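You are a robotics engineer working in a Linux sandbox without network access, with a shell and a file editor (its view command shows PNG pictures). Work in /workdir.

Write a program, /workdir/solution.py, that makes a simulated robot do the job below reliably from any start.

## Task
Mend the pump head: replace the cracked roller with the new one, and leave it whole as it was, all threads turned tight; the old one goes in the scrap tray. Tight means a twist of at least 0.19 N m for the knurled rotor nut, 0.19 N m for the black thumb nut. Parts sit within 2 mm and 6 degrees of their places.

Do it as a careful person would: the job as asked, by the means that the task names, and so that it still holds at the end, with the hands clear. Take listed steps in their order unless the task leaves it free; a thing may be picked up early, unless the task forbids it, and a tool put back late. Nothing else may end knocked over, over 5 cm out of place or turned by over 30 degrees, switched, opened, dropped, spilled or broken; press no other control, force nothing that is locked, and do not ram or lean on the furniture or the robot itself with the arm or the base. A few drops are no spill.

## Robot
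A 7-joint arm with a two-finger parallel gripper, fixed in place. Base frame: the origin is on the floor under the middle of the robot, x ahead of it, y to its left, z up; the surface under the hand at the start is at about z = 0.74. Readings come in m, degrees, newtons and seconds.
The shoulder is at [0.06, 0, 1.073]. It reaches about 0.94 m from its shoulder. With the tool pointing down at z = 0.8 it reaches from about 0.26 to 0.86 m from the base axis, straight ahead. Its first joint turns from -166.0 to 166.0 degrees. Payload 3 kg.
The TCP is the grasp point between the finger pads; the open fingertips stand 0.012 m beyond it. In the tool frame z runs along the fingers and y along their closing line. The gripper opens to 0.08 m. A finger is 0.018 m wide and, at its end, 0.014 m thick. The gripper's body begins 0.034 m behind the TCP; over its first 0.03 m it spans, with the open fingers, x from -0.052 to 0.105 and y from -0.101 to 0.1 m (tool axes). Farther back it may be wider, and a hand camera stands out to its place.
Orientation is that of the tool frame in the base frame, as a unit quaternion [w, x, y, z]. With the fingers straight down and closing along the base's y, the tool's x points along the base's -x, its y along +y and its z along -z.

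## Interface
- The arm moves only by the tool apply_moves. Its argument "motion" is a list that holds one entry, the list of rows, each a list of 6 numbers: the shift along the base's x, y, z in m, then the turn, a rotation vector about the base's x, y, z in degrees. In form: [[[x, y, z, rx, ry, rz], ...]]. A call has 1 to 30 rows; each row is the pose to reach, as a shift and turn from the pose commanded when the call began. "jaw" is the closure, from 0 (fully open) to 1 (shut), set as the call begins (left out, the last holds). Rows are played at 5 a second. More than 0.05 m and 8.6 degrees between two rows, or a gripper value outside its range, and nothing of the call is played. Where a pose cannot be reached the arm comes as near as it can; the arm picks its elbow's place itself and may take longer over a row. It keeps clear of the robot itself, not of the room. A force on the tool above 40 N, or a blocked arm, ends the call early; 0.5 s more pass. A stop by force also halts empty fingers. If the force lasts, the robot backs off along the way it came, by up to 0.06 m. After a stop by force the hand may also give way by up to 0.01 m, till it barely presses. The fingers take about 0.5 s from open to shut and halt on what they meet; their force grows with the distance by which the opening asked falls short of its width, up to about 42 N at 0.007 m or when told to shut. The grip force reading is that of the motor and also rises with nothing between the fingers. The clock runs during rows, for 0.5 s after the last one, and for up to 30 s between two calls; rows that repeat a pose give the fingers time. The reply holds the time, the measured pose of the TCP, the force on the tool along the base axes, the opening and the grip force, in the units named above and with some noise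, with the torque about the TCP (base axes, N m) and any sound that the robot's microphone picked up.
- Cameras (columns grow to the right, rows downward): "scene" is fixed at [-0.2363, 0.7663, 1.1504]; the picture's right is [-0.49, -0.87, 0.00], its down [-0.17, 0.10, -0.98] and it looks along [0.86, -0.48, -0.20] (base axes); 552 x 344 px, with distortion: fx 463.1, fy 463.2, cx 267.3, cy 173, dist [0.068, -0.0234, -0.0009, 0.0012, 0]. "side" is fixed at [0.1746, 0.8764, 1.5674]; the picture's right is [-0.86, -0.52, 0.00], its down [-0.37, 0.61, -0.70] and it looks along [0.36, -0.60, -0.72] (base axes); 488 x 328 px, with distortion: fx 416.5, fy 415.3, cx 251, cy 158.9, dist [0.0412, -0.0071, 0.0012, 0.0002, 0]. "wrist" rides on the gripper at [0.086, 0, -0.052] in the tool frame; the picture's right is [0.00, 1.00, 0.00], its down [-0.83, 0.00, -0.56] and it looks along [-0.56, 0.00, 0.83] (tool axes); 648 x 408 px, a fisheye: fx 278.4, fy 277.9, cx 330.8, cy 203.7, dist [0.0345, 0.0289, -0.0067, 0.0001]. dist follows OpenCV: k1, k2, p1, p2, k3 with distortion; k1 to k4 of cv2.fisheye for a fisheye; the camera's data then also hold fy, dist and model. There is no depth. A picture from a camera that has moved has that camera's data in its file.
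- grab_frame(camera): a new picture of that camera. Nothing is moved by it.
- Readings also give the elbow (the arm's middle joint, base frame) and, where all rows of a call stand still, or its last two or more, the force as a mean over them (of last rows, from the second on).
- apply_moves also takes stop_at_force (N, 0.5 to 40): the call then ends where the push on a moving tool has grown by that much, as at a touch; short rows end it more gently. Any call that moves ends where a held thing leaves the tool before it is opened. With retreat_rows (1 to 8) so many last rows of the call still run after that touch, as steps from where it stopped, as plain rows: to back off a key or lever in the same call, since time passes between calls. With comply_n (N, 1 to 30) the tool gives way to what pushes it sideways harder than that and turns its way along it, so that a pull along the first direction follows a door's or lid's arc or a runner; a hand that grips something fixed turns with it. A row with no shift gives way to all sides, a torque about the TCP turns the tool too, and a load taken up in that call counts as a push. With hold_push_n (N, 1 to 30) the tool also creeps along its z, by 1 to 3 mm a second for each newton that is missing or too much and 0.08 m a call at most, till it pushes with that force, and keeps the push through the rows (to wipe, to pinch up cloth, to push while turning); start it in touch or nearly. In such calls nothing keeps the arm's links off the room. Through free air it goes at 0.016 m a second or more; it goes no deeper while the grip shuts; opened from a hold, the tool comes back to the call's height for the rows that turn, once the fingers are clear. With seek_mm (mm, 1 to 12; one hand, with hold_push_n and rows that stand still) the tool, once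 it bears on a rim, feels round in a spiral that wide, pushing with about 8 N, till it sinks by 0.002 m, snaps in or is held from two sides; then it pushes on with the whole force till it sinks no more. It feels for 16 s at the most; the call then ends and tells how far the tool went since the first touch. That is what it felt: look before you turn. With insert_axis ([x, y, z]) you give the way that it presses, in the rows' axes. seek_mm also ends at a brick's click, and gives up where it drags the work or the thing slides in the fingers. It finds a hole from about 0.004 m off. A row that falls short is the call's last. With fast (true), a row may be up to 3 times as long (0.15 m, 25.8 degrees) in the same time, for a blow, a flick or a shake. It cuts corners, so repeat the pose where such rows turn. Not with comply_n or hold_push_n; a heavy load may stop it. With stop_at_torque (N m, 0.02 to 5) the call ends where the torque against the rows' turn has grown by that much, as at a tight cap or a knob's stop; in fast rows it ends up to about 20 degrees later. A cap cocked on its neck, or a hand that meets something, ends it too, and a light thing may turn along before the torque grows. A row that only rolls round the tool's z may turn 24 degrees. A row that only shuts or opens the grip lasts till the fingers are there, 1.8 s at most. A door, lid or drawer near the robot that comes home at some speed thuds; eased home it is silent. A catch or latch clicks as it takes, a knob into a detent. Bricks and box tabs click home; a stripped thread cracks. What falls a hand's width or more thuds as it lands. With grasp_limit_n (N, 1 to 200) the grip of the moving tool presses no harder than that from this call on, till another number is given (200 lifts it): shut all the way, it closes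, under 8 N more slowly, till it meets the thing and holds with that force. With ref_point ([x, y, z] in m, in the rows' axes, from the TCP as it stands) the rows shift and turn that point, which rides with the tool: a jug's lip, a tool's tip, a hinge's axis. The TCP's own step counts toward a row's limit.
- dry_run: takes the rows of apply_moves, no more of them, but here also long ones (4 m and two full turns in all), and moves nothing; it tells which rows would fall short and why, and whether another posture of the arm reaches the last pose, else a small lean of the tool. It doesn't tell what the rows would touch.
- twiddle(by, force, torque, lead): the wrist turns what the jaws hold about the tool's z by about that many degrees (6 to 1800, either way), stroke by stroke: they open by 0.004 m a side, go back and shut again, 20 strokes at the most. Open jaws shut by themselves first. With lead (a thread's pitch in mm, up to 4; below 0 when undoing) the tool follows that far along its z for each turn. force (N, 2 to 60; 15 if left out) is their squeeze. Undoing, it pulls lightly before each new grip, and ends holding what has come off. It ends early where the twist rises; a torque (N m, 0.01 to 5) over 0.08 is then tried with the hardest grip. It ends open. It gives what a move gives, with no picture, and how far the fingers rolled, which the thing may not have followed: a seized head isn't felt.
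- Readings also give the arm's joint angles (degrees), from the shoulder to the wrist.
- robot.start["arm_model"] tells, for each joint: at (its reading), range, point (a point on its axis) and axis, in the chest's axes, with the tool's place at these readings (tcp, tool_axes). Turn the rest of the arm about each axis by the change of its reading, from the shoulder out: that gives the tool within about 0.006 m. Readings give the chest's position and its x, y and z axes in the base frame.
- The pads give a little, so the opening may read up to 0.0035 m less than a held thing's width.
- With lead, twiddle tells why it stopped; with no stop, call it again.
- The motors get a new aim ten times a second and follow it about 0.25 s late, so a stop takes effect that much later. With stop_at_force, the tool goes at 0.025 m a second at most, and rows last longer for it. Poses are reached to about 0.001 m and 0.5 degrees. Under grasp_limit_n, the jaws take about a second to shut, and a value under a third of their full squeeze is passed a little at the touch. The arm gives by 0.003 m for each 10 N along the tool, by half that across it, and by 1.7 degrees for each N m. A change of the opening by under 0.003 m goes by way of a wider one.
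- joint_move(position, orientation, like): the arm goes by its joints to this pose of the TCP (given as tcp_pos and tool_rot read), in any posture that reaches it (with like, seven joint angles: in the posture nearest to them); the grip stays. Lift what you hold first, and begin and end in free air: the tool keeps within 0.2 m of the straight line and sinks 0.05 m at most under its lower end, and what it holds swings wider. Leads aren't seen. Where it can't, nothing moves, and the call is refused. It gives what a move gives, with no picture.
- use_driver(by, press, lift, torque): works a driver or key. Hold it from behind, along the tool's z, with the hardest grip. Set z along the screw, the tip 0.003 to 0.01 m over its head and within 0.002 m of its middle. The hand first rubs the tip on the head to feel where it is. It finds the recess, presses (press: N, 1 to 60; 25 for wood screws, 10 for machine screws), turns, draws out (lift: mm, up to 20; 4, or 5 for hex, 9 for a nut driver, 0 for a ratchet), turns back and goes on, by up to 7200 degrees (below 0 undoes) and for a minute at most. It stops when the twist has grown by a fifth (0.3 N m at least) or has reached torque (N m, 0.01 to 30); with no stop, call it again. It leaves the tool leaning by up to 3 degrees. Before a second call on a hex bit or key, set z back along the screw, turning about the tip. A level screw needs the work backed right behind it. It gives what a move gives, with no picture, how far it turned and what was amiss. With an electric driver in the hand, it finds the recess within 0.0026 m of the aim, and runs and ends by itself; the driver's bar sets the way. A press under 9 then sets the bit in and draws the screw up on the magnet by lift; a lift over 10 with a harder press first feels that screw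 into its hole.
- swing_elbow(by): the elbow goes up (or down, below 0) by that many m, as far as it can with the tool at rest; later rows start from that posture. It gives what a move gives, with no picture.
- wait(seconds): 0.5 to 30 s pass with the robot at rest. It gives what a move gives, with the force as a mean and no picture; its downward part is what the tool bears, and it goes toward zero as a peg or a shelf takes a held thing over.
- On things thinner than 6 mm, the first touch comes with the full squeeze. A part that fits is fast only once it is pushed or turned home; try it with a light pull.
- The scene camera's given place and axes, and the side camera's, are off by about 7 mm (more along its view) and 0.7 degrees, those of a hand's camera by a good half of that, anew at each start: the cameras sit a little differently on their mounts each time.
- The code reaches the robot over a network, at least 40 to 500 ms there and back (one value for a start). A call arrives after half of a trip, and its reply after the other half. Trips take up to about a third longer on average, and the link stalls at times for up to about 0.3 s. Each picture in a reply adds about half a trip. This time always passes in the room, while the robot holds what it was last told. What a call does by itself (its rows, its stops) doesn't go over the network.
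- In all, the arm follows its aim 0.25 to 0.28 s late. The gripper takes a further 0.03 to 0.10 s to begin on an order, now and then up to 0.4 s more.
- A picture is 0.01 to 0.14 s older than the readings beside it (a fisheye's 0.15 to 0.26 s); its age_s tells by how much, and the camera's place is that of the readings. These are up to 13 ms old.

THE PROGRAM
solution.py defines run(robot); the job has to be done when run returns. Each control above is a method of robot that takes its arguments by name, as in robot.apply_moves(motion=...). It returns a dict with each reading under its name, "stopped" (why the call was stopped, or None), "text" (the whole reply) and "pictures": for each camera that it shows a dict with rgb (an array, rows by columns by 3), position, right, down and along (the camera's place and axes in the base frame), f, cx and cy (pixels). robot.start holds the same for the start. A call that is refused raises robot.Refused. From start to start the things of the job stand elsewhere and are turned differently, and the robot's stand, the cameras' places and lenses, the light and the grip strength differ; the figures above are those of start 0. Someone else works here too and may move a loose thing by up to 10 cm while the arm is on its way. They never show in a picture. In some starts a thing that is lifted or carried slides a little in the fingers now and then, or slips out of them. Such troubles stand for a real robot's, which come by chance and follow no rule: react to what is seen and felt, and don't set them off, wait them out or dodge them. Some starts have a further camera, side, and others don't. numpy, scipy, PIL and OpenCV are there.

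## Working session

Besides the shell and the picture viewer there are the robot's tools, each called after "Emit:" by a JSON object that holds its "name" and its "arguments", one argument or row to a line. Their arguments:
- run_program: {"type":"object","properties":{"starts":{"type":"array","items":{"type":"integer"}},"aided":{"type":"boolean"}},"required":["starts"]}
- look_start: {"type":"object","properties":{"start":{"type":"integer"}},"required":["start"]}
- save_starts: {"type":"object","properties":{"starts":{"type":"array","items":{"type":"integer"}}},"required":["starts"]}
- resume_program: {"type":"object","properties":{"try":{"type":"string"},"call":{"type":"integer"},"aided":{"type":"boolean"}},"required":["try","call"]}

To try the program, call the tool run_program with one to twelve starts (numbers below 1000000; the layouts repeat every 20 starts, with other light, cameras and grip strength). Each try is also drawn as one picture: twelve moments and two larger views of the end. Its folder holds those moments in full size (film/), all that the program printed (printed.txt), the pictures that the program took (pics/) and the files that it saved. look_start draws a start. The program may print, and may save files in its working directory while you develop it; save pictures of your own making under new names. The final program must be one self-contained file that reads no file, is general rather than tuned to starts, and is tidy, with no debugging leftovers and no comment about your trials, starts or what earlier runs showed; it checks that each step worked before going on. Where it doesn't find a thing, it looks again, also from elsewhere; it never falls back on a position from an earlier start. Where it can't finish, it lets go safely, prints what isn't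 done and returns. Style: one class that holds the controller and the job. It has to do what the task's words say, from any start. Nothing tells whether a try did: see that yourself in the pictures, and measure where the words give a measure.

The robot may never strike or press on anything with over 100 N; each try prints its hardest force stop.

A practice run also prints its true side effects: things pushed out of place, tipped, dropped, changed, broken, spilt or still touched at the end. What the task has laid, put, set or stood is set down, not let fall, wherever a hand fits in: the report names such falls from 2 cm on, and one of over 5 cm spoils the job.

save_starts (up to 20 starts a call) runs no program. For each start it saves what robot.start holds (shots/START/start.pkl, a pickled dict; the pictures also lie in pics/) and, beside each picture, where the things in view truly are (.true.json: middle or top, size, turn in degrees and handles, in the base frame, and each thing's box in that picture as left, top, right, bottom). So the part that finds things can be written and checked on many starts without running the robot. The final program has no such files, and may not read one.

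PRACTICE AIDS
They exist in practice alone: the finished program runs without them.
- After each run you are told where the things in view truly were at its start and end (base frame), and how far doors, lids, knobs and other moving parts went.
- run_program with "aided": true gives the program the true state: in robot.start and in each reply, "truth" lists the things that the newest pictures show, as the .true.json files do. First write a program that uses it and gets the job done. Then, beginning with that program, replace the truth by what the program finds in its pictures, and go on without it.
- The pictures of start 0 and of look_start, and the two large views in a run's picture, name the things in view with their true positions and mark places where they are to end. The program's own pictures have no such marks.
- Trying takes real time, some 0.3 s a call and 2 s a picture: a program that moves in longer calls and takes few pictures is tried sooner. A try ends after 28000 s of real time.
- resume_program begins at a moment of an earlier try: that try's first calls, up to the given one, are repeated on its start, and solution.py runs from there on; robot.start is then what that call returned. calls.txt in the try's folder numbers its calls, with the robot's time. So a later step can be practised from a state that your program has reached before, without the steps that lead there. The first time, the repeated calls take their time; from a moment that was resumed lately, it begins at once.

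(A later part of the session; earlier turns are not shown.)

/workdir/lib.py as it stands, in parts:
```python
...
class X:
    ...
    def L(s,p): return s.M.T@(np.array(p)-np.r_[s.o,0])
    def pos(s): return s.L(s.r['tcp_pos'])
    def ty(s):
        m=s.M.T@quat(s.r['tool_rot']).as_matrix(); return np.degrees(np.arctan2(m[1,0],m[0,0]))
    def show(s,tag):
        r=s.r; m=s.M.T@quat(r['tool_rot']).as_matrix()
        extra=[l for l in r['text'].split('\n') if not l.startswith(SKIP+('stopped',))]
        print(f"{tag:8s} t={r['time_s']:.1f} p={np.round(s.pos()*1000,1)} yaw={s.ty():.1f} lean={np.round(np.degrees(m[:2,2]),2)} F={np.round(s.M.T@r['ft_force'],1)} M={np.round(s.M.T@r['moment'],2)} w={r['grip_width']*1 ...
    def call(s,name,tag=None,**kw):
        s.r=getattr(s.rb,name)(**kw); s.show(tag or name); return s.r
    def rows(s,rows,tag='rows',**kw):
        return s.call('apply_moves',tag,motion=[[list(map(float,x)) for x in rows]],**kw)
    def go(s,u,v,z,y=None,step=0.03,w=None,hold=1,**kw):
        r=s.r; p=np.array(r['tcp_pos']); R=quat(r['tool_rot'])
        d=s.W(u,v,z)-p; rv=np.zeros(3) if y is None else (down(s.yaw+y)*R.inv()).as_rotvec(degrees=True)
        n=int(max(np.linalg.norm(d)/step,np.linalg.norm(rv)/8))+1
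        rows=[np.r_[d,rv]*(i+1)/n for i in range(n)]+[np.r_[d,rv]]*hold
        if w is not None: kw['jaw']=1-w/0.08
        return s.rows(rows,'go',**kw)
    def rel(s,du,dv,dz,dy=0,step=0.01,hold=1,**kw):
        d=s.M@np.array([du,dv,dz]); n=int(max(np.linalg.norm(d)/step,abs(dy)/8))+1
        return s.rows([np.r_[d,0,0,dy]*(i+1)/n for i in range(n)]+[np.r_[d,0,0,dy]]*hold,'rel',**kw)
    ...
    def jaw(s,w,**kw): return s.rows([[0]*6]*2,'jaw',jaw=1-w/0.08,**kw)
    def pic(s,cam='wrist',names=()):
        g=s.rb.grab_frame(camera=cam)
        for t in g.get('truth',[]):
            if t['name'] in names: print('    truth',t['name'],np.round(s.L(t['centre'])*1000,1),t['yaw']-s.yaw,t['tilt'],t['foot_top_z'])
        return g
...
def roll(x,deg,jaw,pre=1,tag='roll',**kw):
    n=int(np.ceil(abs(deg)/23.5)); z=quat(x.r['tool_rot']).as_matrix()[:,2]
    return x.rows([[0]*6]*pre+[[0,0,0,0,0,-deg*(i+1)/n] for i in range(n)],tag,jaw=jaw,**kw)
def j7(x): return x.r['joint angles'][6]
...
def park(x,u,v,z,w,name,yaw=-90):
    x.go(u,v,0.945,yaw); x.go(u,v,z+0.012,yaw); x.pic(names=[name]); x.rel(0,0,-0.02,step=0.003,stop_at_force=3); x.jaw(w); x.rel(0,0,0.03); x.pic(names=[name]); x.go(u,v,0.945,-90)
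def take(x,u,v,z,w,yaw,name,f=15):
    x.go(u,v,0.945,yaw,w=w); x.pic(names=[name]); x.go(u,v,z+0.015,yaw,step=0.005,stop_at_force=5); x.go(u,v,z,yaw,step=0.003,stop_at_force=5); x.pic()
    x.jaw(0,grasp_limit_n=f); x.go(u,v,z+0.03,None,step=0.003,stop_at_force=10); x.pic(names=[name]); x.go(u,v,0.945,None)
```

View /workdir/tmp/a.png

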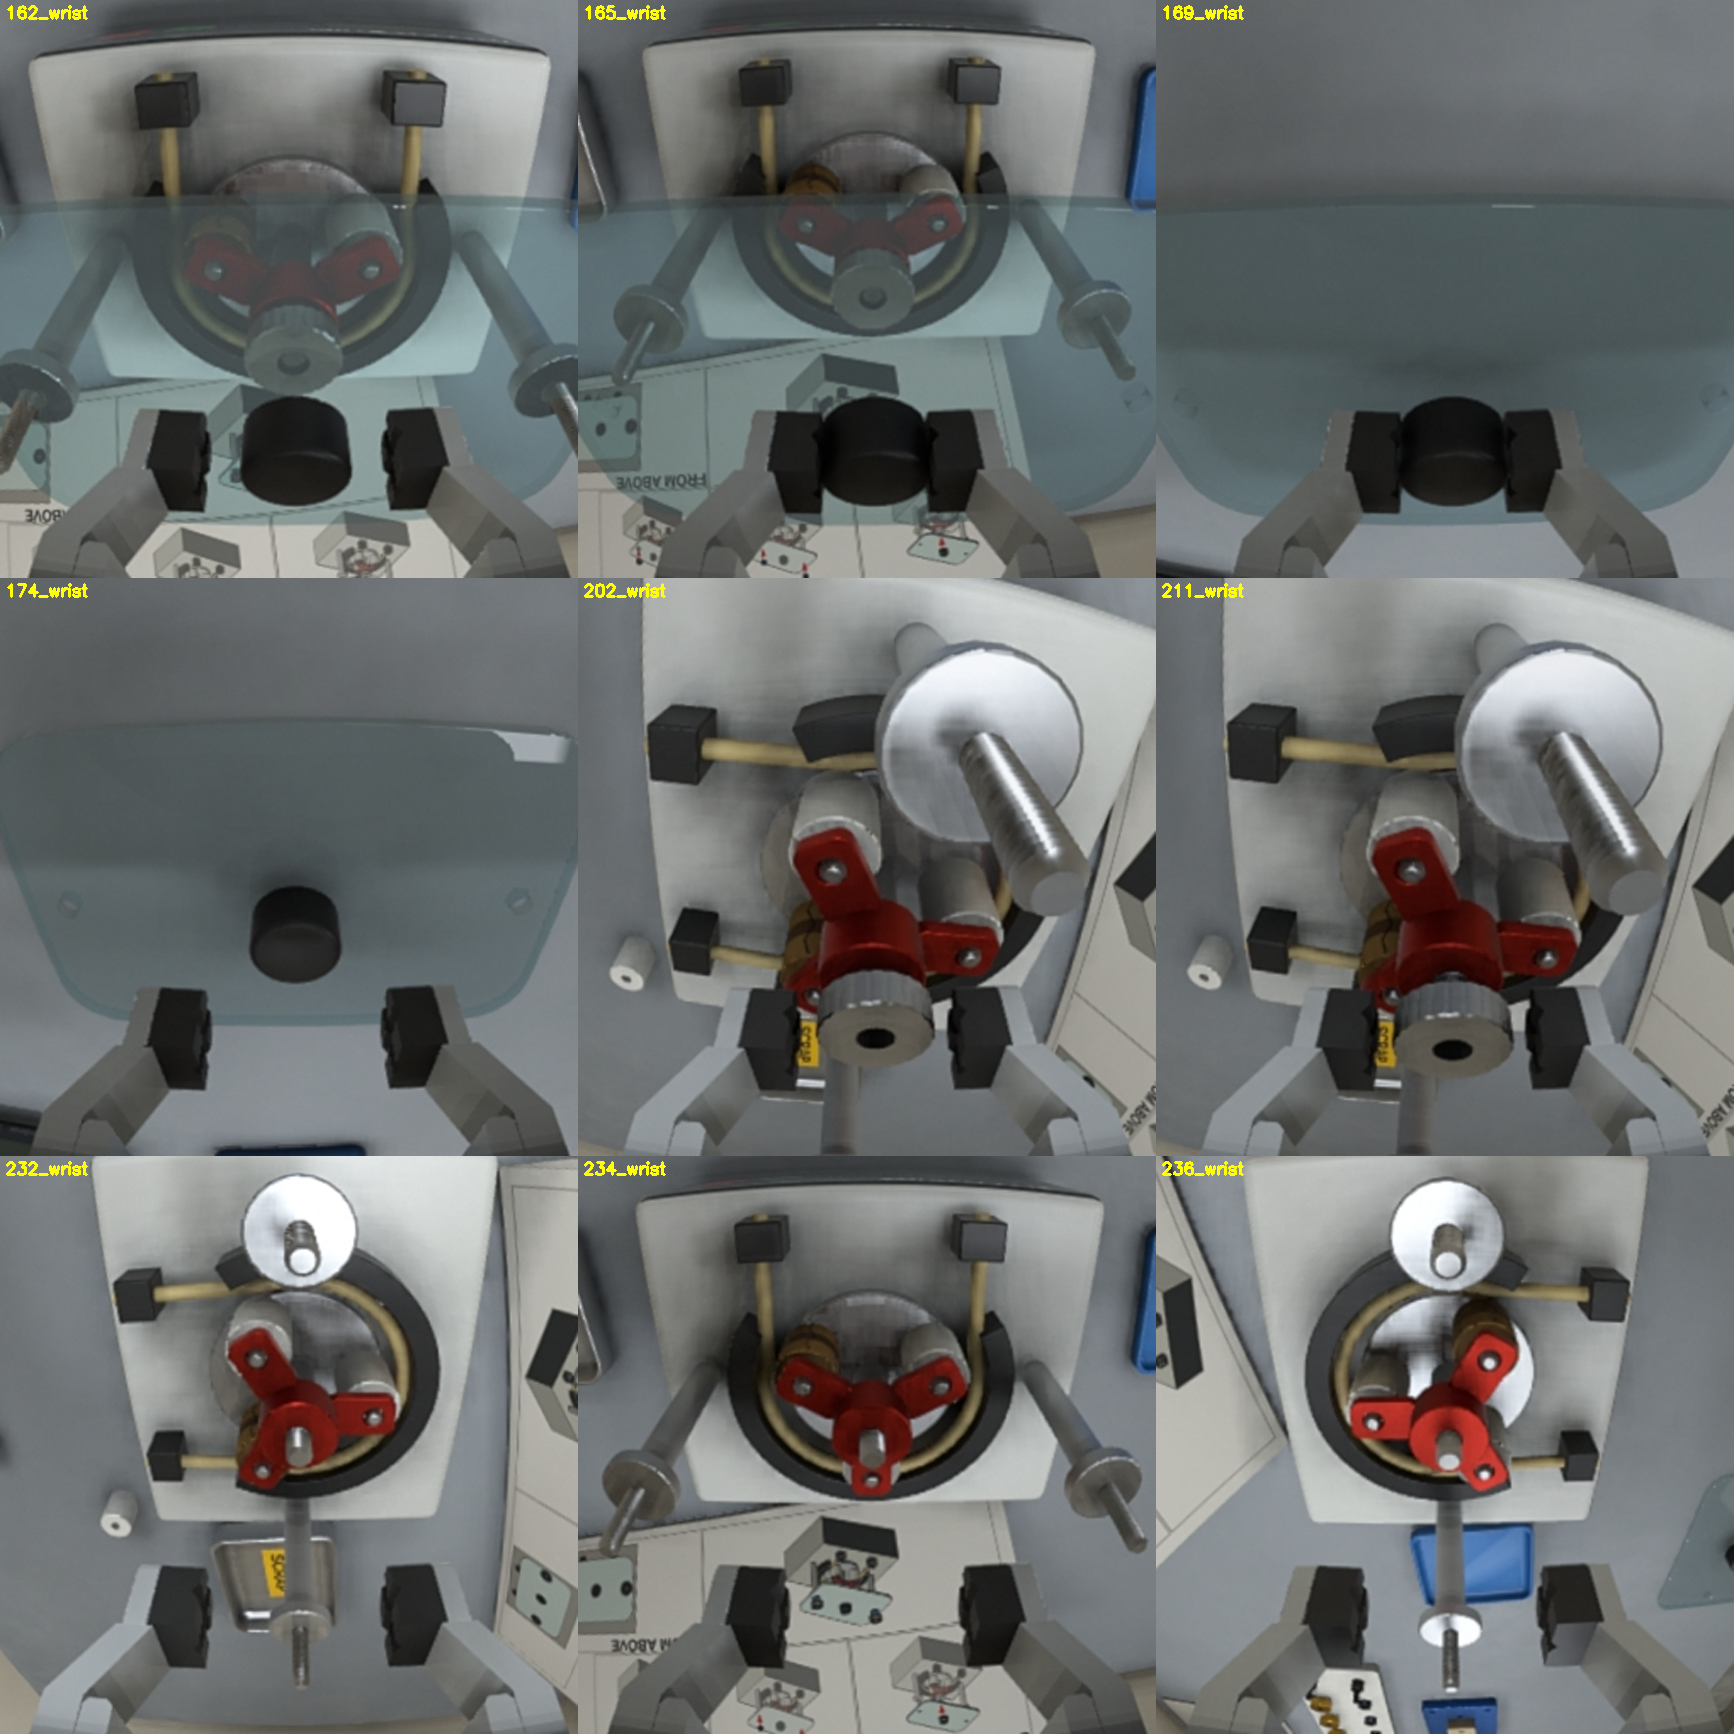

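```bash
cd /workdir; cat >> lib.py <<'EOF'
def tr(x,name,near):
    g=x.rb.grab_frame(camera='wrist'); c=[x.L(t.get('centre',t.get('top'))) for t in g['truth'] if t['name']==name]
    return min(c,key=lambda p:np.hypot(*(p[:2]-near)))
def fetch(x,u,v,z,w,yaw,name,f=15):
    x.go(u,v,0.945,yaw,w=w); x.go(u,v,z+0.06,yaw); x.pic(); x.go(u,v,z+0.025,yaw); x.pic(names=[name]); x.go(u,v,z,yaw,step=0.005,stop_at_force=5); x.pic()
    x.jaw(0,grasp_limit_n=f); x.go(u,v,z+0.05,None); x.pic(names=[name]); x.go(u,v,0.945,None)
def insert(x,u,v,ztop,zseat,yaw,name,F=10):
    x.go(u,v,0.945,yaw); x.go(u,v,ztop+0.012,yaw,step=0.01,stop_at_force=5); x.go(u,v,ztop+0.003,yaw); x.pic(names=[name])
    x.go(u,v,zseat-0.004,None,step=0.002,stop_at_force=F); x.call('wait',seconds=0.5); x.pic(names=[name])
    if x.pos()[2]>zseat+0.002:
        x.rows([[0]*6]*5,'seek',hold_push_n=10,seek_mm=3); x.pic(names=[name])
def leave(x,w,name):
    x.jaw(w); p=x.pos(); x.go(p[0],p[1],0.945,None,step=0.015); x.pic(names=[name])
def screw(x,u,v,z,name,zmin=0):
    x.go(u,v,0.945,-90); roll(x,-200-j7(x),1,0); y=x.ty()
    x.go(u,v,z+0.016,y,step=0.01); x.pic(names=[name]); x.go(u,v,z+0.003,None,step=0.002,stop_at_force=5); x.call('wait',seconds=0.5); x.pic(names=[name])
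    x.rows([[0]*6]*3,'push',hold_push_n=4)
    tot=0
    for k in range(14):
        a=j7(x); y0=x.ty(); d=100-a
        if k<2: roll(x,d,1,1 if k else 0,hold_push_n=4,stop_at_torque=0.15)
        else: roll(x,d,1,1,stop_at_torque=0.15)
        tot+=(y0-x.ty())%360; print('turns',tot/360); x.pic(names=[name]) if k in(0,1,4) else None
        if x.r['stopped']: break
        roll(x,-200-j7(x),1-0.034/0.08,1,'back')
        x.go(u,v,max(zmin,z+0.0065-0.001*tot/360),x.ty())
    x.call('wait',seconds=0.5)
    for i in range(8):
        x.rel(0,0,0,-2,hold=2)
        if abs(x.r['moment'][2])>0.3: break
    x.pic(names=[name]); leave(x,0.036,name); roll(x,-j7(x),0.55,0)
EOF
cat > solution.py <<'EOF'
import sys,time; sys.path.insert(0,'/workdir')
from lib import *
def run(robot):
    t0=time.time()
    x=X(robot,[0.5445,0.4455],-45); S=0.0688
    x.call('wait',seconds=0.5)
    take(x,0,0,0.864,0.036,-45,'rotor plate',f=25); park(x,0.0,-0.15,0.760,0.04,'rotor plate',-45)
    for y in (-180,-90,0): x.go(0,0,0.93,y); x.pic()
    ru,rv=0.0225,-0.013
    take(x,ru,rv,0.846,0.032,0,'cracked roller',f=25)
    x.go(0,0,0.945,-90); x.pic()
    park(x,0.214,-0.012,0.772,0.034,'cracked roller',-90)
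    x.go(0,0,0.93,-90); x.pic(); x.go(0,0,0.93,0); x.pic(); x.go(0,0,0.945,-90)
    fetch(x,0.139,-0.124,0.768,0.036,-90,'roller',f=25)
    insert(x,ru,rv,0.880,0.846,0,'roller'); leave(x,0.032,'roller')
    fetch(x,0.0,-0.15,0.760,0.036,-45,'rotor plate',f=25)
    insert(x,0,0,0.893,0.864,-45,'rotor plate'); leave(x,0.036,'rotor plate')
    fetch(x,-0.0507,-0.2202,0.7535,0.04,-90,'knurled rotor nut',f=200)
    screw(x,0,0,0.8745,'knurled rotor nut',0.881)
    print('real',time.time()-t0,time.strftime('%X'))
EOF
```

```text
(no output)
```

Emit:
{"name": "resume_program", "arguments": {
  "try": "005_start3",
  "call": 198,
  "aided": true
}}

```text
start 3: the program ran to its end; ended at 729 s after 150 calls; force stops 5, the hardest at 40 N; side effects: none; picture: runs/006_start3/film.png
truly, at the start (base frame, m): roller middle [0.563, 0.464, 0.831], turned -45.0 degrees; roller middle [0.519, 0.452, 0.831], turned -45.0 degrees; roller middle [0.555, 0.259, 0.753], turned 39.0 degrees; rotor plate middle [0.548, 0.449, 0.853], turned -45.0 degrees; pump cover middle [0.544, 0.445, 0.899], turned -45.0 degrees; nylon spacer middle [0.496, 0.494, 0.897], turned -45.0 degrees; nylon spacer middle [0.593, 0.397, 0.897], turned -45.0 degrees; knurled rotor nut middle [0.544, 0.445, 0.868], turned -45.0 degrees; black thumb nut middle [0.496, 0.494, 0.907], turned -45.0 degrees; black thumb nut middle [0.593, 0.397, 0.907], turned -45.0 degrees; cracked roller middle [0.551, 0.42, 0.831], turned -45.0 degrees; scrap top [0.687, 0.285, 0.744], turned -41.0 degrees
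truly, at the end (base frame, m): roller middle [0.562, 0.465, 0.831], turned -43.0 degrees; roller middle [0.52, 0.451, 0.831], turned -42.0 degrees; roller middle [0.552, 0.421, 0.831], turned 130.0 degrees; rotor plate middle [0.437, 0.345, 0.748], turned -44.0 degrees; pump cover middle [0.227, 0.411, 0.751], turned -45.0 degrees; nylon spacer middle [0.361, 0.233, 0.744], turned -47.0 degrees; nylon spacer middle [0.403, 0.19, 0.744], turned -45.0 degrees; knurled rotor nut middle [0.544, 0.446, 0.868], turned 135.0 degrees; black thumb nut middle [0.403, 0.276, 0.746], turned -89.0 degrees; black thumb nut middle [0.445, 0.234, 0.746], turned -66.0 degrees; cracked roller middle [0.688, 0.287, 0.757], turned -135.0 degrees; scrap top [0.687, 0.285, 0.744], turned -41.0 degrees; roller pump middle [0.544, 0.446, 0.826], turned -43.0 degrees; spares dish middle [0.389, 0.573, 0.746], turned -39.0 degrees; pump leaflet middle [0.788, 0.548, 0.873], turned -32.0 degrees; scrap tray middle [0.687, 0.285, 0.751], turned -41.0 degrees
r: 5, the hardest at 40 N']
go       t=708.2 p=[  0.6   0.2 881.6] yaw=118.4 lean=[ 0.23 -0.03] F=[-0.6 -0.4  0.8] M=[-0.02 -0.01 -0.03] w=34.0 g=0.1  ['stops so far: 5, the hardest at 40 N']
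roll     t=711.6 p=[ -0.1   0.1 880.8] yaw=-96.4 lean=[-0.1   0.05] F=[0.  0.3 0.1] M=[-0.01 -0.01 -0.02] w=24.0 g=43.8 stopped in row 12: the torque grew by the amount asked; the  ['stops so far: 5, the hardest at 40 N']
turns 5.981051859101566
wait     t=713.0 p=[ -0.1   0.1 880.8] yaw=-96.4 lean=[0. 0.] F=[0.5 0.4 0.2] M=[0.01 0.03 0.04] w=24.0 g=43.9  ['mean force: [-0.29, -0.4, -0.03]', 'stops so far: 5, the hardest at 40 N']
rel      t=714.5 p=[ -0.1   0.1 880.8] yaw=-97.7 lean=[0. 0.] F=[ 0.1 -0.8  0.4] M=[-0.01  0.01  0.25] w=24.0 g=43.8  ['mean force: [0.2, -0.32, -0.07]', 'stops so far: 5, the hardest at 40 N']
rel      t=716.1 p=[ -0.1   0.1 880.8] yaw=-99.7 lean=[0. 0.] F=[-0.6  0.7  0.7] M=[-0.01  0.02  0.26] w=24.0 g=44.0  ['mean force: [-0.03, 0.28, -0.51]', 'stops so far: 5, the hardest at 40 N']
rel      t=717.6 p=[ -0.1   0.1 880.8] yaw=-101.9 lean=[0.05 0.1 ] F=[-0.6  0.1  0.1] M=[-0.03  0.    0.23] w=24.0 g=44.4  ['mean force: [0.4, 0.01, 0.1]', 'stops so far: 5, the hardest at 40 N']
rel      t=719.1 p=[ -0.1   0.1 880.8] yaw=-103.8 lean=[0.06 0.1 ] F=[0.2 0.1 0.1] M=[-0.03  0.03  0.2 ] w=24.0 g=44.3  ['mean force: [-0.17, -0.29, 0.0]', 'stops so far: 5, the hardest at 40 N']
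rel      t=720.6 p=[ -0.1   0.1 880.8] yaw=-105.7 lean=[0.06 0.1 ] F=[ 0.4 -0.3 -0.4] M=[-0.02 -0.01  0.3 ] w=24.0 g=44.6  ['mean force: [0.16, 0.02, 0.28]', 'stops so far: 5, the hardest at 40 N']
rel      t=722.2 p=[ -0.1   0.1 880.8] yaw=-107.6 lean=[0.06 0.1 ] F=[ 0.1 -0.5  0.2] M=[ 0.03 -0.03  0.39] w=24.1 g=44.3  ['mean force: [0.16, -0.29, -0.12]', 'stops so far: 5, the hardest at 40 N']
    truth knurled rotor nut [ -0.7   0.  868. ] 179.0 0 [0.861, 0.874]
jaw      t=724.3 p=[ -0.2   0.2 880.8] yaw=-108.1 lean=[0.06 0.1 ] F=[ 0.1 -0.  -0.6] M=[-0.01  0.03  0.  ] w=36.3 g=0.1  ['mean force: [0.07, -0.04, -0.13]', 'stops so far: 5, the hardest at 40 N']
go       t=726.4 p=[  0.1  -0.4 944.4] yaw=-108.1 lean=[0. 0.] F=[ 0.6 -0.4  0.1] M=[-0.01  0.    0.  ] w=36.3 g=0.1  ['stops so far: 5, the hardest at 40 N']
    truth knurled rotor nut [ -0.7   0.  868. ] 180.0 0 [0.861, 0.874]
roll     t=728.4 p=[ -0.4  -0.3 945.2] yaw=-80.8 lean=[0.04 0.11] F=[-0.3  0.1  0.5] M=[ 0.02 -0.04 -0.01] w=36.3 g=0.0  ['stops so far: 5, the hardest at 40 N']
real 315.6968014240265 03:45:55
```

```bash
cd /workdir; d=$(ls -d runs/* | tail -1); grep -v 'truth roller \[ *-\|truth roller \[ *0\.' $d/printed.txt | grep -v '^go.* 94[3-7]\.' | sed 's/ lean=\[[^]]*\]//; s/\[.mean force/mf/' | cut -c1-190
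```

```text
wait     t=441.0 p=[ -0.4  -0.1 929.4] yaw=-0.4 F=[ 0.   0.8 -0.4] M=[ 0.01 -0.    0.  ] w=39.9 g=0.0  mf: [-0.2, 0.35, 0.29]', 'stops so far: 1, the hardest at 40 N']
    truth rotor plate [  0.    4.9 853. ] 0.0 0 [0.844, 0.861]
go       t=447.9 p=[ -0.6   0.2 879.1] yaw=-44.8 F=[-0.4 -1.3 -0.9] M=[0.01 0.01 0.  ] w=35.9 g=0.0  ['stops so far: 1, the hardest at 40 N']
go       t=450.3 p=[ -0.8  -0.4 864.3] yaw=-44.8 F=[ 1.  -1.  -0.4] M=[-0.02 -0.01  0.  ] w=35.9 g=0.0  ['stops so far: 1, the hardest at 40 N']
jaw      t=452.8 p=[ -0.5  -0.8 864.3] yaw=-45.2 F=[-0.6 -1.   0.5] M=[ 0.03 -0.    0.01] w=24.9 g=21.7  mf: [0.07, -0.09, 0.18]', 'stops so far: 1, the hardest at 40 N']
go       t=456.0 p=[  0.3   0.6 893.5] yaw=-45.2 F=[-0.1 -0.2 -0.8] M=[-0.05  0.01  0.  ] w=24.9 g=21.5  ['stops so far: 1, the hardest at 40 N']
    truth rotor plate [  0.    6.4 882. ] 0.0 0 [0.873, 0.89]
go       t=462.6 p=[   1.6 -149.4  779.7] yaw=-45.5 F=[ 2.7 -3.7 -0.6] M=[0.26 0.23 0.02] w=24.9 g=21.9 stopped in row 7: the force on the tool passed its limit at  ['stops so far: 2, the ha
    truth rotor plate [   0.  -143.5  767. ] 0.0 0 [0.758, 0.775]
rel      t=465.2 p=[  -0.1 -149.   776.8] yaw=-45.3 F=[-0.1 -0.7  1.3] M=[ 0.15 -0.08 -0.06] w=24.9 g=21.3 stopped in row 3: the force on the tool changed by as much a ['stops so far: 2, the
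jaw      t=466.8 p=[  -0.1 -149.1  776.8] yaw=-45.3 F=[-0.4  0.1  0.8] M=[-0.02  0.04 -0.02] w=39.6 g=0.1  mf: [0.0, -0.05, -0.02]', 'stops so far: 2, the hardest at 40 N']
rel      t=468.7 p=[   0.1 -150.   806.1] yaw=-45.3 F=[0.4 0.4 0.1] M=[-0.02  0.04  0.  ] w=39.6 g=0.0  ['stops so far: 2, the hardest at 40 N']
    truth rotor plate [  -4.9 -147.1  748. ] 1.0 0 [0.74, 0.757]
go       t=475.2 p=[  0.3  -0.4 929.8] yaw=180.0 F=[-0.4  0.8 -0.2] M=[0.02 0.01 0.  ] w=39.6 g=0.0  ['stops so far: 2, the hardest at 40 N']
go       t=479.3 p=[ -0.6   0.1 929.6] yaw=-89.8 F=[0.4 0.4 0.1] M=[-0.04  0.01 -0.01] w=39.6 g=0.0  ['stops so far: 2, the hardest at 40 N']
go       t=483.5 p=[  0.2   0.4 930. ] yaw=-0.1 F=[-0.1  1.2  0.8] M=[ 0.04  0.02 -0.03] w=39.6 g=0.1  ['stops so far: 2, the hardest at 40 N']
    truth cracked roller [ 21.9 -12.7 831. ] 0.0 0 [0.818, 0.844]
go       t=490.8 p=[ 22.1 -12.4 860.8] yaw=0.4 F=[0.3 0.3 0.3] M=[0.02 0.01 0.  ] w=31.7 g=0.1  ['stops so far: 2, the hardest at 40 N']
go       t=492.9 p=[ 22.8 -13.2 846.6] yaw=-0.2 F=[ 0.1 -0.2 -0.4] M=[-0.01 -0.01  0.01] w=31.7 g=0.1  ['stops so far: 2, the hardest at 40 N']
jaw      t=495.3 p=[ 23.1 -13.2 846.7] yaw=-0.2 F=[-0.  -0.3  0.2] M=[ 0.02 -0.01 -0.01] w=21.0 g=26.1  mf: [0.01, -0.18, -0.05]', 'stops so far: 2, the hardest at 40 N']
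go       t=498.4 p=[ 22.6 -13.  875.6] yaw=-0.1 F=[-0.5  0.2  0.5] M=[ 0.02 -0.01 -0.01] w=21.0 g=25.6  ['stops so far: 2, the hardest at 40 N']
    truth cracked roller [ 21.9 -12.7 860. ] 0.0 0 [0.847, 0.873]
go       t=510.0 p=[212.8 -11.9 782.9] yaw=-90.2 F=[ 0.4 -0.8 -0.2] M=[-0.01 -0.03 -0.01] w=21.0 g=25.1  ['stops so far: 2, the hardest at 40 N']
    truth cracked roller [212.8 -11.3 768. ] -90.0 0 [0.755, 0.781]
rel      t=512.8 p=[213.7 -11.5 772.5] yaw=-90.2 F=[-0.9  0.2  0.9] M=[-0.01 -0.01  0.01] w=21.0 g=25.9 stopped in row 6: the force on the tool changed by as much a ['stops so far: 2, the ha
jaw      t=514.1 p=[213.6 -11.4 772.5] yaw=-90.2 F=[0.1 0.5 0.2] M=[-0.01  0.03  0.03] w=34.2 g=0.0  mf: [-0.29, -0.2, 0.11]', 'stops so far: 2, the hardest at 40 N']
rel      t=516.0 p=[213.8 -12.6 802.8] yaw=-90.2 F=[-0.6  0.7 -0.2] M=[-0.01  0.01 -0.01] w=34.2 g=0.2  ['stops so far: 2, the hardest at 40 N']
    truth cracked roller [213.5 -10.6 757. ] -90.0 0 [0.744, 0.77]
go       t=521.5 p=[ -0.1  -1.  929.3] yaw=-89.7 F=[ 0.1 -0.  -0.7] M=[ 0.01 -0.01  0.01] w=34.2 g=0.0  ['stops so far: 2, the hardest at 40 N']
go       t=525.7 p=[ -0.8   0.3 930.1] yaw=-0.3 F=[-0.4  0.6 -0.5] M=[-0.01 -0.01 -0.01] w=34.2 g=0.1  ['stops so far: 2, the hardest at 40 N']
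go       t=534.3 p=[ 138.5 -123.7  829. ] yaw=-90.0 F=[ 0.3 -0.  -0.4] M=[0.02 0.01 0.02] w=36.5 g=0.1  ['stops so far: 2, the hardest at 40 N']
go       t=536.5 p=[ 138.7 -124.1  793.2] yaw=-90.0 F=[-0.7 -0.1  0.4] M=[-0.01  0.06 -0.01] w=36.5 g=0.2  ['stops so far: 2, the hardest at 40 N']
    truth roller [ 139.3 -124.5  753. ] 84.0 0 [0.74, 0.766]
go       t=539.4 p=[ 139.5 -122.8  767.6] yaw=-90.0 F=[-0.  -0.7  0. ] M=[-0.02 -0.02  0.03] w=36.5 g=0.1  ['stops so far: 2, the hardest at 40 N']
jaw      t=542.0 p=[ 139.6 -122.9  766.9] yaw=-90.3 F=[-0.4  0.4 -0.2] M=[-0.   -0.01  0.03] w=21.1 g=26.4  mf: [0.17, 0.12, -0.15]', 'stops so far: 2, the hardest at 40 N']
go       t=543.5 p=[ 138.7 -125.2  817. ] yaw=-90.3 F=[-0.1 -0.8 -1.3] M=[ 0.01 -0.01 -0.01] w=21.1 g=26.1  ['stops so far: 2, the hardest at 40 N']
    truth roller [ 138.6 -126.6  803. ] 83.0 0 [0.79, 0.816]
go       t=553.0 p=[ 22.1 -13.4 892.4] yaw=0.3 F=[-0.2 -0.1 -0.8] M=[-0.01  0.03 -0.01] w=21.1 g=25.9  ['stops so far: 2, the hardest at 40 N']
go       t=554.3 p=[ 22.  -13.5 882.4] yaw=0.3 F=[-0.4  0.2 -0.1] M=[-0.01 -0.02  0.  ] w=21.1 g=25.5  ['stops so far: 2, the hardest at 40 N']
    truth roller [ 24.  -13.4 869. ] 174.0 0 [0.856, 0.882]
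go       t=557.1 p=[ 22.8 -12.9 878.3] yaw=0.3 F=[-0.1 -0.4  0.5] M=[-0.01  0.01 -0.05] w=21.1 g=26.0 stopped in row 6: the force on the tool changed by as much a ['stops so far: 2, the hard
wait     t=558.6 p=[ 22.7 -12.8 878.3] yaw=0.3 F=[-0.4 -0.1  0. ] M=[-0.01  0.    0.02] w=21.1 g=26.5  mf: [0.23, -0.06, 0.16]', 'stops so far: 2, the hardest at 40 N']
    truth roller [ 24.7 -12.7 864. ] 174.0 0 [0.851, 0.878]
seek     t=564.3 p=[ 20.7 -13.2 844.8] yaw=0.3 F=[-0.1  0.4  1.1] M=[ 0.    0.   -0.01] w=21.1 g=26.7 stopped in row 5: it sank and bears again, or is held from t mf: [-0.27, -0.75, 4.8]', '
    truth roller [ 21.9 -12.7 831. ] 174.0 0 [0.818, 0.844]
jaw      t=566.5 p=[ 20.8 -13.2 844.8] yaw=0.3 F=[-0.3  0.3  1.1] M=[-0.01 -0.01 -0.01] w=31.9 g=0.0  mf: [-0.03, 0.01, 0.12]', 'stops so far: 2, the hardest at 40 N']
    truth roller [ 21.9 -12.7 831. ] 174.0 0 [0.818, 0.844]
go       t=574.1 p=[  -0.  -151.3  819.1] yaw=-45.0 F=[-0.4 -0.4 -0.2] M=[ 0.    0.03 -0.03] w=36.1 g=0.0  ['stops so far: 2, the hardest at 40 N']
go       t=576.3 p=[   0.5 -149.6  785.6] yaw=-45.0 F=[ 0.3 -0.1  0.4] M=[-0.02  0.04 -0.01] w=36.1 g=0.2  ['stops so far: 2, the hardest at 40 N']
    truth rotor plate [  -4.9 -147.1  748. ] 1.0 0 [0.74, 0.757]
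go       t=578.6 p=[   0.2 -149.6  777.9] yaw=-45.0 F=[-0.1 -0.5  0.9] M=[-0.01  0.01  0.01] w=36.1 g=0.1 stopped in row 4: the force on the tool passed its limit at  ['stops so far: 3, the 
jaw      t=582.1 p=[   0.3 -149.5  778. ] yaw=-45.0 F=[-0.5  0.1  0.2] M=[0.01 0.02 0.02] w=0.0 g=6.7  mf: [0.0, -0.13, -0.07]', 'stops so far: 3, the hardest at 40 N']
go       t=583.7 p=[  -0.2 -149.7  809.4] yaw=-45.0 F=[0.5 0.6 1.3] M=[-0.06  0.03 -0.01] w=0.0 g=6.4  ['stops so far: 3, the hardest at 40 N']
    truth rotor plate [  -4.9 -147.1  748. ] 1.0 0 [0.74, 0.757]
go       t=591.5 p=[ -0.6   0.8 904.9] yaw=-45.0 F=[0.  0.7 1.2] M=[ 0.01 -0.04  0.01] w=0.0 g=6.8  ['stops so far: 3, the hardest at 40 N']
go       t=592.8 p=[  0.2   0.4 896.8] yaw=-45.0 F=[ 0.6 -0.9  0.4] M=[ 0.    0.03 -0.01] w=0.0 g=6.9  ['stops so far: 3, the hardest at 40 N']
    truth rotor plate [  -4.9 -147.1  748. ] 1.0 0 [0.74, 0.757]
go       t=596.4 p=[ -0.1   0.  884.7] yaw=-45.0 F=[ 0.7 -0.7  0.7] M=[-0.04  0.   -0.02] w=0.0 g=7.3 stopped in row 10: the force on the tool changed by as much  ['stops so far: 3, the hard
wait     t=597.9 p=[  0.    0.1 884.7] yaw=-45.0 F=[0.3 0.1 0.2] M=[-0.   -0.01  0.03] w=0.0 g=6.9  mf: [-0.25, 0.0, 0.39]', 'stops so far: 3, the hardest at 40 N']
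    truth rotor plate [  -4.9 -147.1  748. ] 1.0 0 [0.74, 0.757]
seek     t=603.1 p=[ -3.5  -1.1 884.8] yaw=-45.2 F=[ 0.   0.  -0.3] M=[-0.01  0.01  0.  ] w=0.0 g=0.0 stopped in row 5: the force on the tool passed its limit at  mf: [-0.14, -1.38, 7.98]', 
    truth rotor plate [  -4.9 -147.1  748. ] 1.0 0 [0.74, 0.757]
jaw      t=605.3 p=[ -3.3  -0.8 884.8] yaw=-45.1 F=[ 0.6  0.1 -0.3] M=[-0.01 -0.01  0.03] w=36.0 g=0.0  mf: [-0.26, 0.07, -0.02]', 'stops so far: 4, the hardest at 40 N']
    truth rotor plate [  -4.9 -147.1  748. ] 1.0 0 [0.74, 0.757]
go       t=613.2 p=[ -49.2 -222.   814.4] yaw=-89.7 F=[-0.5  0.4  1.4] M=[-0.02  0.02  0.  ] w=39.9 g=0.0  ['stops so far: 4, the hardest at 40 N']
go       t=615.4 p=[ -51.3 -220.3  777.8] yaw=-90.3 F=[-0.8 -0.5 -0.2] M=[0.   0.01 0.  ] w=39.9 g=0.0  ['stops so far: 4, the hardest at 40 N']
    truth knurled rotor nut [ -50.2 -219.2  746. ] -38.0 0 [0.74, 0.753]
go       t=618.1 p=[ -50.3 -219.4  753.6] yaw=-90.3 F=[-0.1 -0.7  0.7] M=[ 0.02 -0.01  0.02] w=39.9 g=0.0  ['stops so far: 4, the hardest at 40 N']
jaw      t=620.3 p=[ -50.3 -219.5  753.6] yaw=-90.0 F=[-0.5 -0.4  0. ] M=[ 0.    0.   -0.01] w=24.6 g=44.5  mf: [0.34, -0.04, -0.19]', 'stops so far: 4, the hardest at 40 N']
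go       t=621.8 p=[ -50.6 -221.1  804.3] yaw=-89.9 F=[-0.2  0.2  0.3] M=[ 0.01 -0.04  0.  ] w=24.6 g=44.1  ['stops so far: 4, the hardest at 40 N']
    truth knurled rotor nut [ -50.9 -221.3  797. ] -38.0 0 [0.791, 0.804]
roll     t=630.9 p=[ -0.1   1.2 944.9] yaw=126.7 F=[-0.8 -0.3 -0.8] M=[0.03 0.01 0.02] w=24.6 g=43.4  ['stops so far: 4, the hardest at 40 N']
go       t=633.3 p=[  0.1   0.4 890.2] yaw=127.1 F=[ 0.1 -0.4 -0.2] M=[-0.02  0.01 -0.03] w=24.6 g=43.8  ['stops so far: 4, the hardest at 40 N']
    truth knurled rotor nut [  0.    0.7 883. ] 179.0 0 [0.877, 0.89]
go       t=636.0 p=[  0.1  -0.4 882.7] yaw=127.1 F=[ 0.5 -0.4 -0.6] M=[-0.03 -0.01 -0.02] w=24.6 g=43.7 stopped in row 6: the force on the tool changed by as much a ['stops so far: 4, the ha
wait     t=637.4 p=[  0.1  -0.4 882.7] yaw=127.1 F=[0.4 1.1 0.8] M=[-0.   -0.08 -0.05] w=24.6 g=44.0  mf: [-0.18, -0.28, 0.15]', 'stops so far: 4, the hardest at 40 N']
    truth knurled rotor nut [ -0.7   0.  875. ] 179.0 0 [0.869, 0.882]
push     t=639.6 p=[  0.1  -0.4 882.7] yaw=127.1 F=[ 0.1 -1.5  4.3] M=[-0.07 -0.04  0.03] w=24.6 g=44.3  mf: [-0.41, -0.99, 3.39]', 'stops so far: 4, the hardest at 40 N']
roll     t=644.0 p=[  0.3   0.1 881.9] yaw=-158.5 F=[-0.1 -2.5  4.7] M=[-0.04 -0.01 -0.04] w=24.5 g=43.7  ['stops so far: 4, the hardest at 40 N']
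turns 0.7935447747616509
    truth knurled rotor nut [ -0.7   0.  874. ] -108.0 0 [0.868, 0.881]
back     t=648.8 p=[  0.4   0.4 880.3] yaw=122.1 F=[ 0.1  1.1 -1.1] M=[ 0.    0.   -0.04] w=33.6 g=0.0  ['stops so far: 4, the hardest at 40 N']
go       t=650.1 p=[  0.2  -0.9 880.1] yaw=121.5 F=[ 0.5 -0.9 -0.3] M=[-0.02  0.04  0.02] w=33.6 g=0.1  ['stops so far: 4, the hardest at 40 N']
roll     t=655.3 p=[  0.5   0.2 879.3] yaw=-160.0 F=[1.2 0.1 4.6] M=[-0.   -0.04  0.04] w=24.6 g=44.4  ['stops so far: 4, the hardest at 40 N']
turns 1.5754113189795513
    truth knurled rotor nut [  0.   -0.7 873. ] -27.0 0 [0.867, 0.88]
back     t=660.5 p=[ -0.3  -1.  878.2] yaw=91.8 F=[ 0.4  0.4 -0.4] M=[-0.01 -0.02 -0.01] w=33.8 g=0.0 stopped in row 13: the force on the tool passed its limit at ['stops so far: 5, the hard
go       t=661.9 p=[ -0.2   0.4 881. ] yaw=91.7 F=[ 1.1 -0.  -0.1] M=[-0.03  0.    0.02] w=33.8 g=0.1  ['stops so far: 5, the hardest at 40 N']
roll     t=665.4 p=[ -0.5  -0.1 880.2] yaw=-162.9 F=[-1.3 -1.5  0.7] M=[ 0.01 -0.01  0.  ] w=25.1 g=44.1  ['stops so far: 5, the hardest at 40 N']
turns 2.282559664055773
back     t=669.1 p=[ -0.4   0.1 880.9] yaw=118.2 F=[-0.  -0.4 -0.7] M=[ 0.02 -0.05 -0.01] w=34.2 g=0.0  ['stops so far: 5, the hardest at 40 N']
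go       t=670.5 p=[  0.1   0.1 881. ] yaw=117.6 F=[0.4 0.4 0.3] M=[ 0.01  0.01 -0.02] w=34.2 g=0.0  ['stops so far: 5, the hardest at 40 N']
roll     t=674.3 p=[ -0.1   0.1 879.8] yaw=-161.2 F=[-1.4 -4.1 -0.7] M=[ 0.05  0.08 -0.02] w=24.8 g=44.2  ['stops so far: 5, the hardest at 40 N']
turns 3.0570926956787527
back     t=677.8 p=[  0.3   0.3 880.8] yaw=118.2 F=[-0.1 -0.6  0.6] M=[-0.01 -0.03  0.04] w=33.8 g=0.1  ['stops so far: 5, the hardest at 40 N']
go       t=679.1 p=[  0.2   0.4 880.8] yaw=117.9 F=[0.8 0.2 0.2] M=[0.03 0.03 0.04] w=33.8 g=0.1  ['stops so far: 5, the hardest at 40 N']
roll     t=683.6 p=[ -0.1   0.  879.7] yaw=-161.5 F=[-0.2 -0.1 -2.5] M=[-0.01 -0.04 -0.04] w=24.6 g=43.9  ['stops so far: 5, the hardest at 40 N']
turns 3.8332108220368575
    truth knurled rotor nut [ -0.7   0.  871. ] -118.0 0 [0.864, 0.877]
back     t=688.8 p=[  0.2  -0.2 881.1] yaw=117.5 F=[ 0.6 -0.7  0.1] M=[0.02 0.02 0.02] w=34.2 g=0.0  ['stops so far: 5, the hardest at 40 N']
go       t=690.1 p=[  0.1  -0.1 881.1] yaw=117.4 F=[-0.1  1.3  0.2] M=[-0.02  0.01  0.04] w=34.2 g=0.1  ['stops so far: 5, the hardest at 40 N']
roll     t=693.8 p=[ -0.1  -0.1 880.2] yaw=-161.7 F=[-0.7  0.8  0.4] M=[-0.04 -0.04  0.  ] w=24.7 g=43.9  ['stops so far: 5, the hardest at 40 N']
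turns 4.608609725049486
back     t=697.5 p=[ -0.5   1.2 881.3] yaw=118.1 F=[-0.1  0.4 -0.3] M=[-0.01  0.02  0.01] w=34.0 g=0.0  ['stops so far: 5, the hardest at 40 N']
go       t=698.9 p=[  0.3  -0.7 881.1] yaw=117.6 F=[ 0.5  0.6 -0.7] M=[-0.06 -0.02  0.  ] w=34.0 g=0.1  ['stops so far: 5, the hardest at 40 N']
roll     t=702.6 p=[  0.8   0.3 879.9] yaw=-161.7 F=[-1.   4.5 -0.4] M=[-0.01 -0.04  0.01] w=24.9 g=44.1  ['stops so far: 5, the hardest at 40 N']
turns 5.38445763805343
back     t=706.8 p=[  0.1  -1.3 880.1] yaw=118.7 F=[-0.1 -0.2  0.1] M=[0.03 0.01 0.03] w=34.0 g=0.1  ['stops so far: 5, the hardest at 40 N']
go       t=708.2 p=[  0.6   0.2 881.6] yaw=118.4 F=[-0.6 -0.4  0.8] M=[-0.02 -0.01 -0.03] w=34.0 g=0.1  ['stops so far: 5, the hardest at 40 N']
roll     t=711.6 p=[ -0.1   0.1 880.8] yaw=-96.4 F=[0.  0.3 0.1] M=[-0.01 -0.01 -0.02] w=24.0 g=43.8 stopped in row 12: the torque grew by the amount asked; the  ['stops so far: 5, the harde
turns 5.981051859101566
wait     t=713.0 p=[ -0.1   0.1 880.8] yaw=-96.4 F=[0.5 0.4 0.2] M=[0.01 0.03 0.04] w=24.0 g=43.9  mf: [-0.29, -0.4, -0.03]', 'stops so far: 5, the hardest at 40 N']
rel      t=714.5 p=[ -0.1   0.1 880.8] yaw=-97.7 F=[ 0.1 -0.8  0.4] M=[-0.01  0.01  0.25] w=24.0 g=43.8  mf: [0.2, -0.32, -0.07]', 'stops so far: 5, the hardest at 40 N']
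rel      t=716.1 p=[ -0.1   0.1 880.8] yaw=-99.7 F=[-0.6  0.7  0.7] M=[-0.01  0.02  0.26] w=24.0 g=44.0  mf: [-0.03, 0.28, -0.51]', 'stops so far: 5, the hardest at 40 N']
rel      t=717.6 p=[ -0.1   0.1 880.8] yaw=-101.9 F=[-0.6  0.1  0.1] M=[-0.03  0.    0.23] w=24.0 g=44.4  mf: [0.4, 0.01, 0.1]', 'stops so far: 5, the hardest at 40 N']
rel      t=719.1 p=[ -0.1   0.1 880.8] yaw=-103.8 F=[0.2 0.1 0.1] M=[-0.03  0.03  0.2 ] w=24.0 g=44.3  mf: [-0.17, -0.29, 0.0]', 'stops so far: 5, the hardest at 40 N']
rel      t=720.6 p=[ -0.1   0.1 880.8] yaw=-105.7 F=[ 0.4 -0.3 -0.4] M=[-0.02 -0.01  0.3 ] w=24.0 g=44.6  mf: [0.16, 0.02, 0.28]', 'stops so far: 5, the hardest at 40 N']
rel      t=722.2 p=[ -0.1   0.1 880.8] yaw=-107.6 F=[ 0.1 -0.5  0.2] M=[ 0.03 -0.03  0.39] w=24.1 g=44.3  mf: [0.16, -0.29, -0.12]', 'stops so far: 5, the hardest at 40 N']
    truth knurled rotor nut [ -0.7   0.  868. ] 179.0 0 [0.861, 0.874]
jaw      t=724.3 p=[ -0.2   0.2 880.8] yaw=-108.1 F=[ 0.1 -0.  -0.6] M=[-0.01  0.03  0.  ] w=36.3 g=0.1  mf: [0.07, -0.04, -0.13]', 'stops so far: 5, the hardest at 40 N']
    truth knurled rotor nut [ -0.7   0.  868. ] 180.0 0 [0.861, 0.874]
roll     t=728.4 p=[ -0.4  -0.3 945.2] yaw=-80.8 F=[-0.3  0.1  0.5] M=[ 0.02 -0.04 -0.01] w=36.3 g=0.0  ['stops so far: 5, the hardest at 40 N']
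real 315.6968014240265 03:45:55
```

```bash
cd /workdir; python3 - <<'EOF'
s=open('lib.py').read()
a=s.index("    def show(");b=s.index("    def call(")
s=s[:a]+'''    loud=False
    def show(s,tag):
        r=s.r; st=r['stopped'] or ''
        if not (s.loud or st or tag in('seek','push','say')): return
        st=st.replace('stopped in row','r').replace('the force on the tool changed by as much as was asked','TOUCH').replace("; the commanded pose now lies on the row's line, as far along as the tool got",'')
        print(f"{tag:5s} t={r['time_s']:.0f} p={np.round(s.pos()*1000,1)} y={s.ty():.1f} F={np.round(s.M.T@r.get('mean force',r['ft_force']),1)} Mz={r['moment'][2]} w={r['grip_width']*1000:.1f}",st[:230],[l for l in r['text'].split('\\n') if l.startswith(('sound','heard'))] or '')
'''+s[b:]
s=s.replace("if t['name'] in names: print(","if t['name'] in names and np.linalg.norm(s.L(t['centre'])[:2]-s.pos()[:2])<0.03: print(")
open('lib.py','w').write(s)
EOF
cat > solution.py <<'EOF'
import sys,time; sys.path.insert(0,'/workdir')
from lib import *
def trial(x,u,v,ztop,zseat,yaw,name,offs):
    for du,dv,dy in offs:
        print('== trial',name,du,dv,dy)
        x.go(u+du/1e3,v+dv/1e3,ztop+0.004,yaw+dy,step=0.006,stop_at_force=8); x.go(u+du/1e3,v+dv/1e3,ztop+0.003,yaw+dy); x.show('say')
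        x.rel(0,0,zseat-0.004-x.pos()[2],step=0.004,stop_at_force=8)
        if x.pos()[2]>zseat+0.0015: x.rows([[0]*6]*5,'seek',hold_push_n=8,seek_mm=3)
        x.pic(names=[name])
        if (du,dv,dy)!=offs[-1]: x.rel(0,0,ztop+0.005-x.pos()[2],step=0.005)
def run(robot):
    t0=time.time()
    x=X(robot,[0.5445,0.4455],-45); S=0.0688
    x.call('wait',seconds=0.5); print(x.r.keys())
    take(x,0,0,0.864,0.036,-45,'rotor plate',f=25); park(x,0.15,-0.25,0.760,0.04,'rotor plate',-45)
    fetch(x,0.15,-0.25,0.760,0.036,-45,'rotor plate',f=25); x.go(0,0,0.945,-45)
    trial(x,0,0,0.893,0.864,-45,'rotor plate',[(0,0,0),(0,0,2),(0,0,5),(1.5,0,0),(0,1.5,0),(0,0,0)]); leave(x,0.036,'rotor plate')
    fetch(x,-0.2,-0.25,0.7595,0.04,-90,'pump cover',f=200); x.go(0,0,0.945,-90)
    trial(x,0,0,0.9325,0.9078,-90,'pump cover',[(0,0,0),(0,0,0.7),(0,0,1.5),(1.5,0,0),(0,1.5,0),(0,0,0)]); leave(x,0.04,'pump cover')
    fetch(x,0.08,-0.2795,0.7535,0.03,-90,'nylon spacer',f=15); x.go(S,0,0.945,-90)
    trial(x,S,0,0.9265,0.9065,-90,'nylon spacer',[(0,0,0),(1,0,0),(2,0,0),(0,2,0),(0,0,0)]); leave(x,0.03,'nylon spacer')
    fetch(x,0.08,-0.22,0.7535,0.04,-90,'black thumb nut',f=200)
    screw(x,S,0,0.9145,'black thumb nut')
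    x.go(S,0,0.9135,-90,step=0.005); x.jaw(0); x.loud=True
    for i in range(25):
        x.rel(0,0,0,-4,hold=0)
        if 'crack' in x.r['text']: print(x.r['text']); break
    x.pic(names=['black thumb nut'])
    print('real',time.time()-t0,time.strftime('%X'))
EOF
sed -i "s/        x.rel(0,0,0,-2,hold=2)/        x.rel(0,0,0,-2,hold=2); x.show('say')/" lib.py
```

```text
(no output)
```

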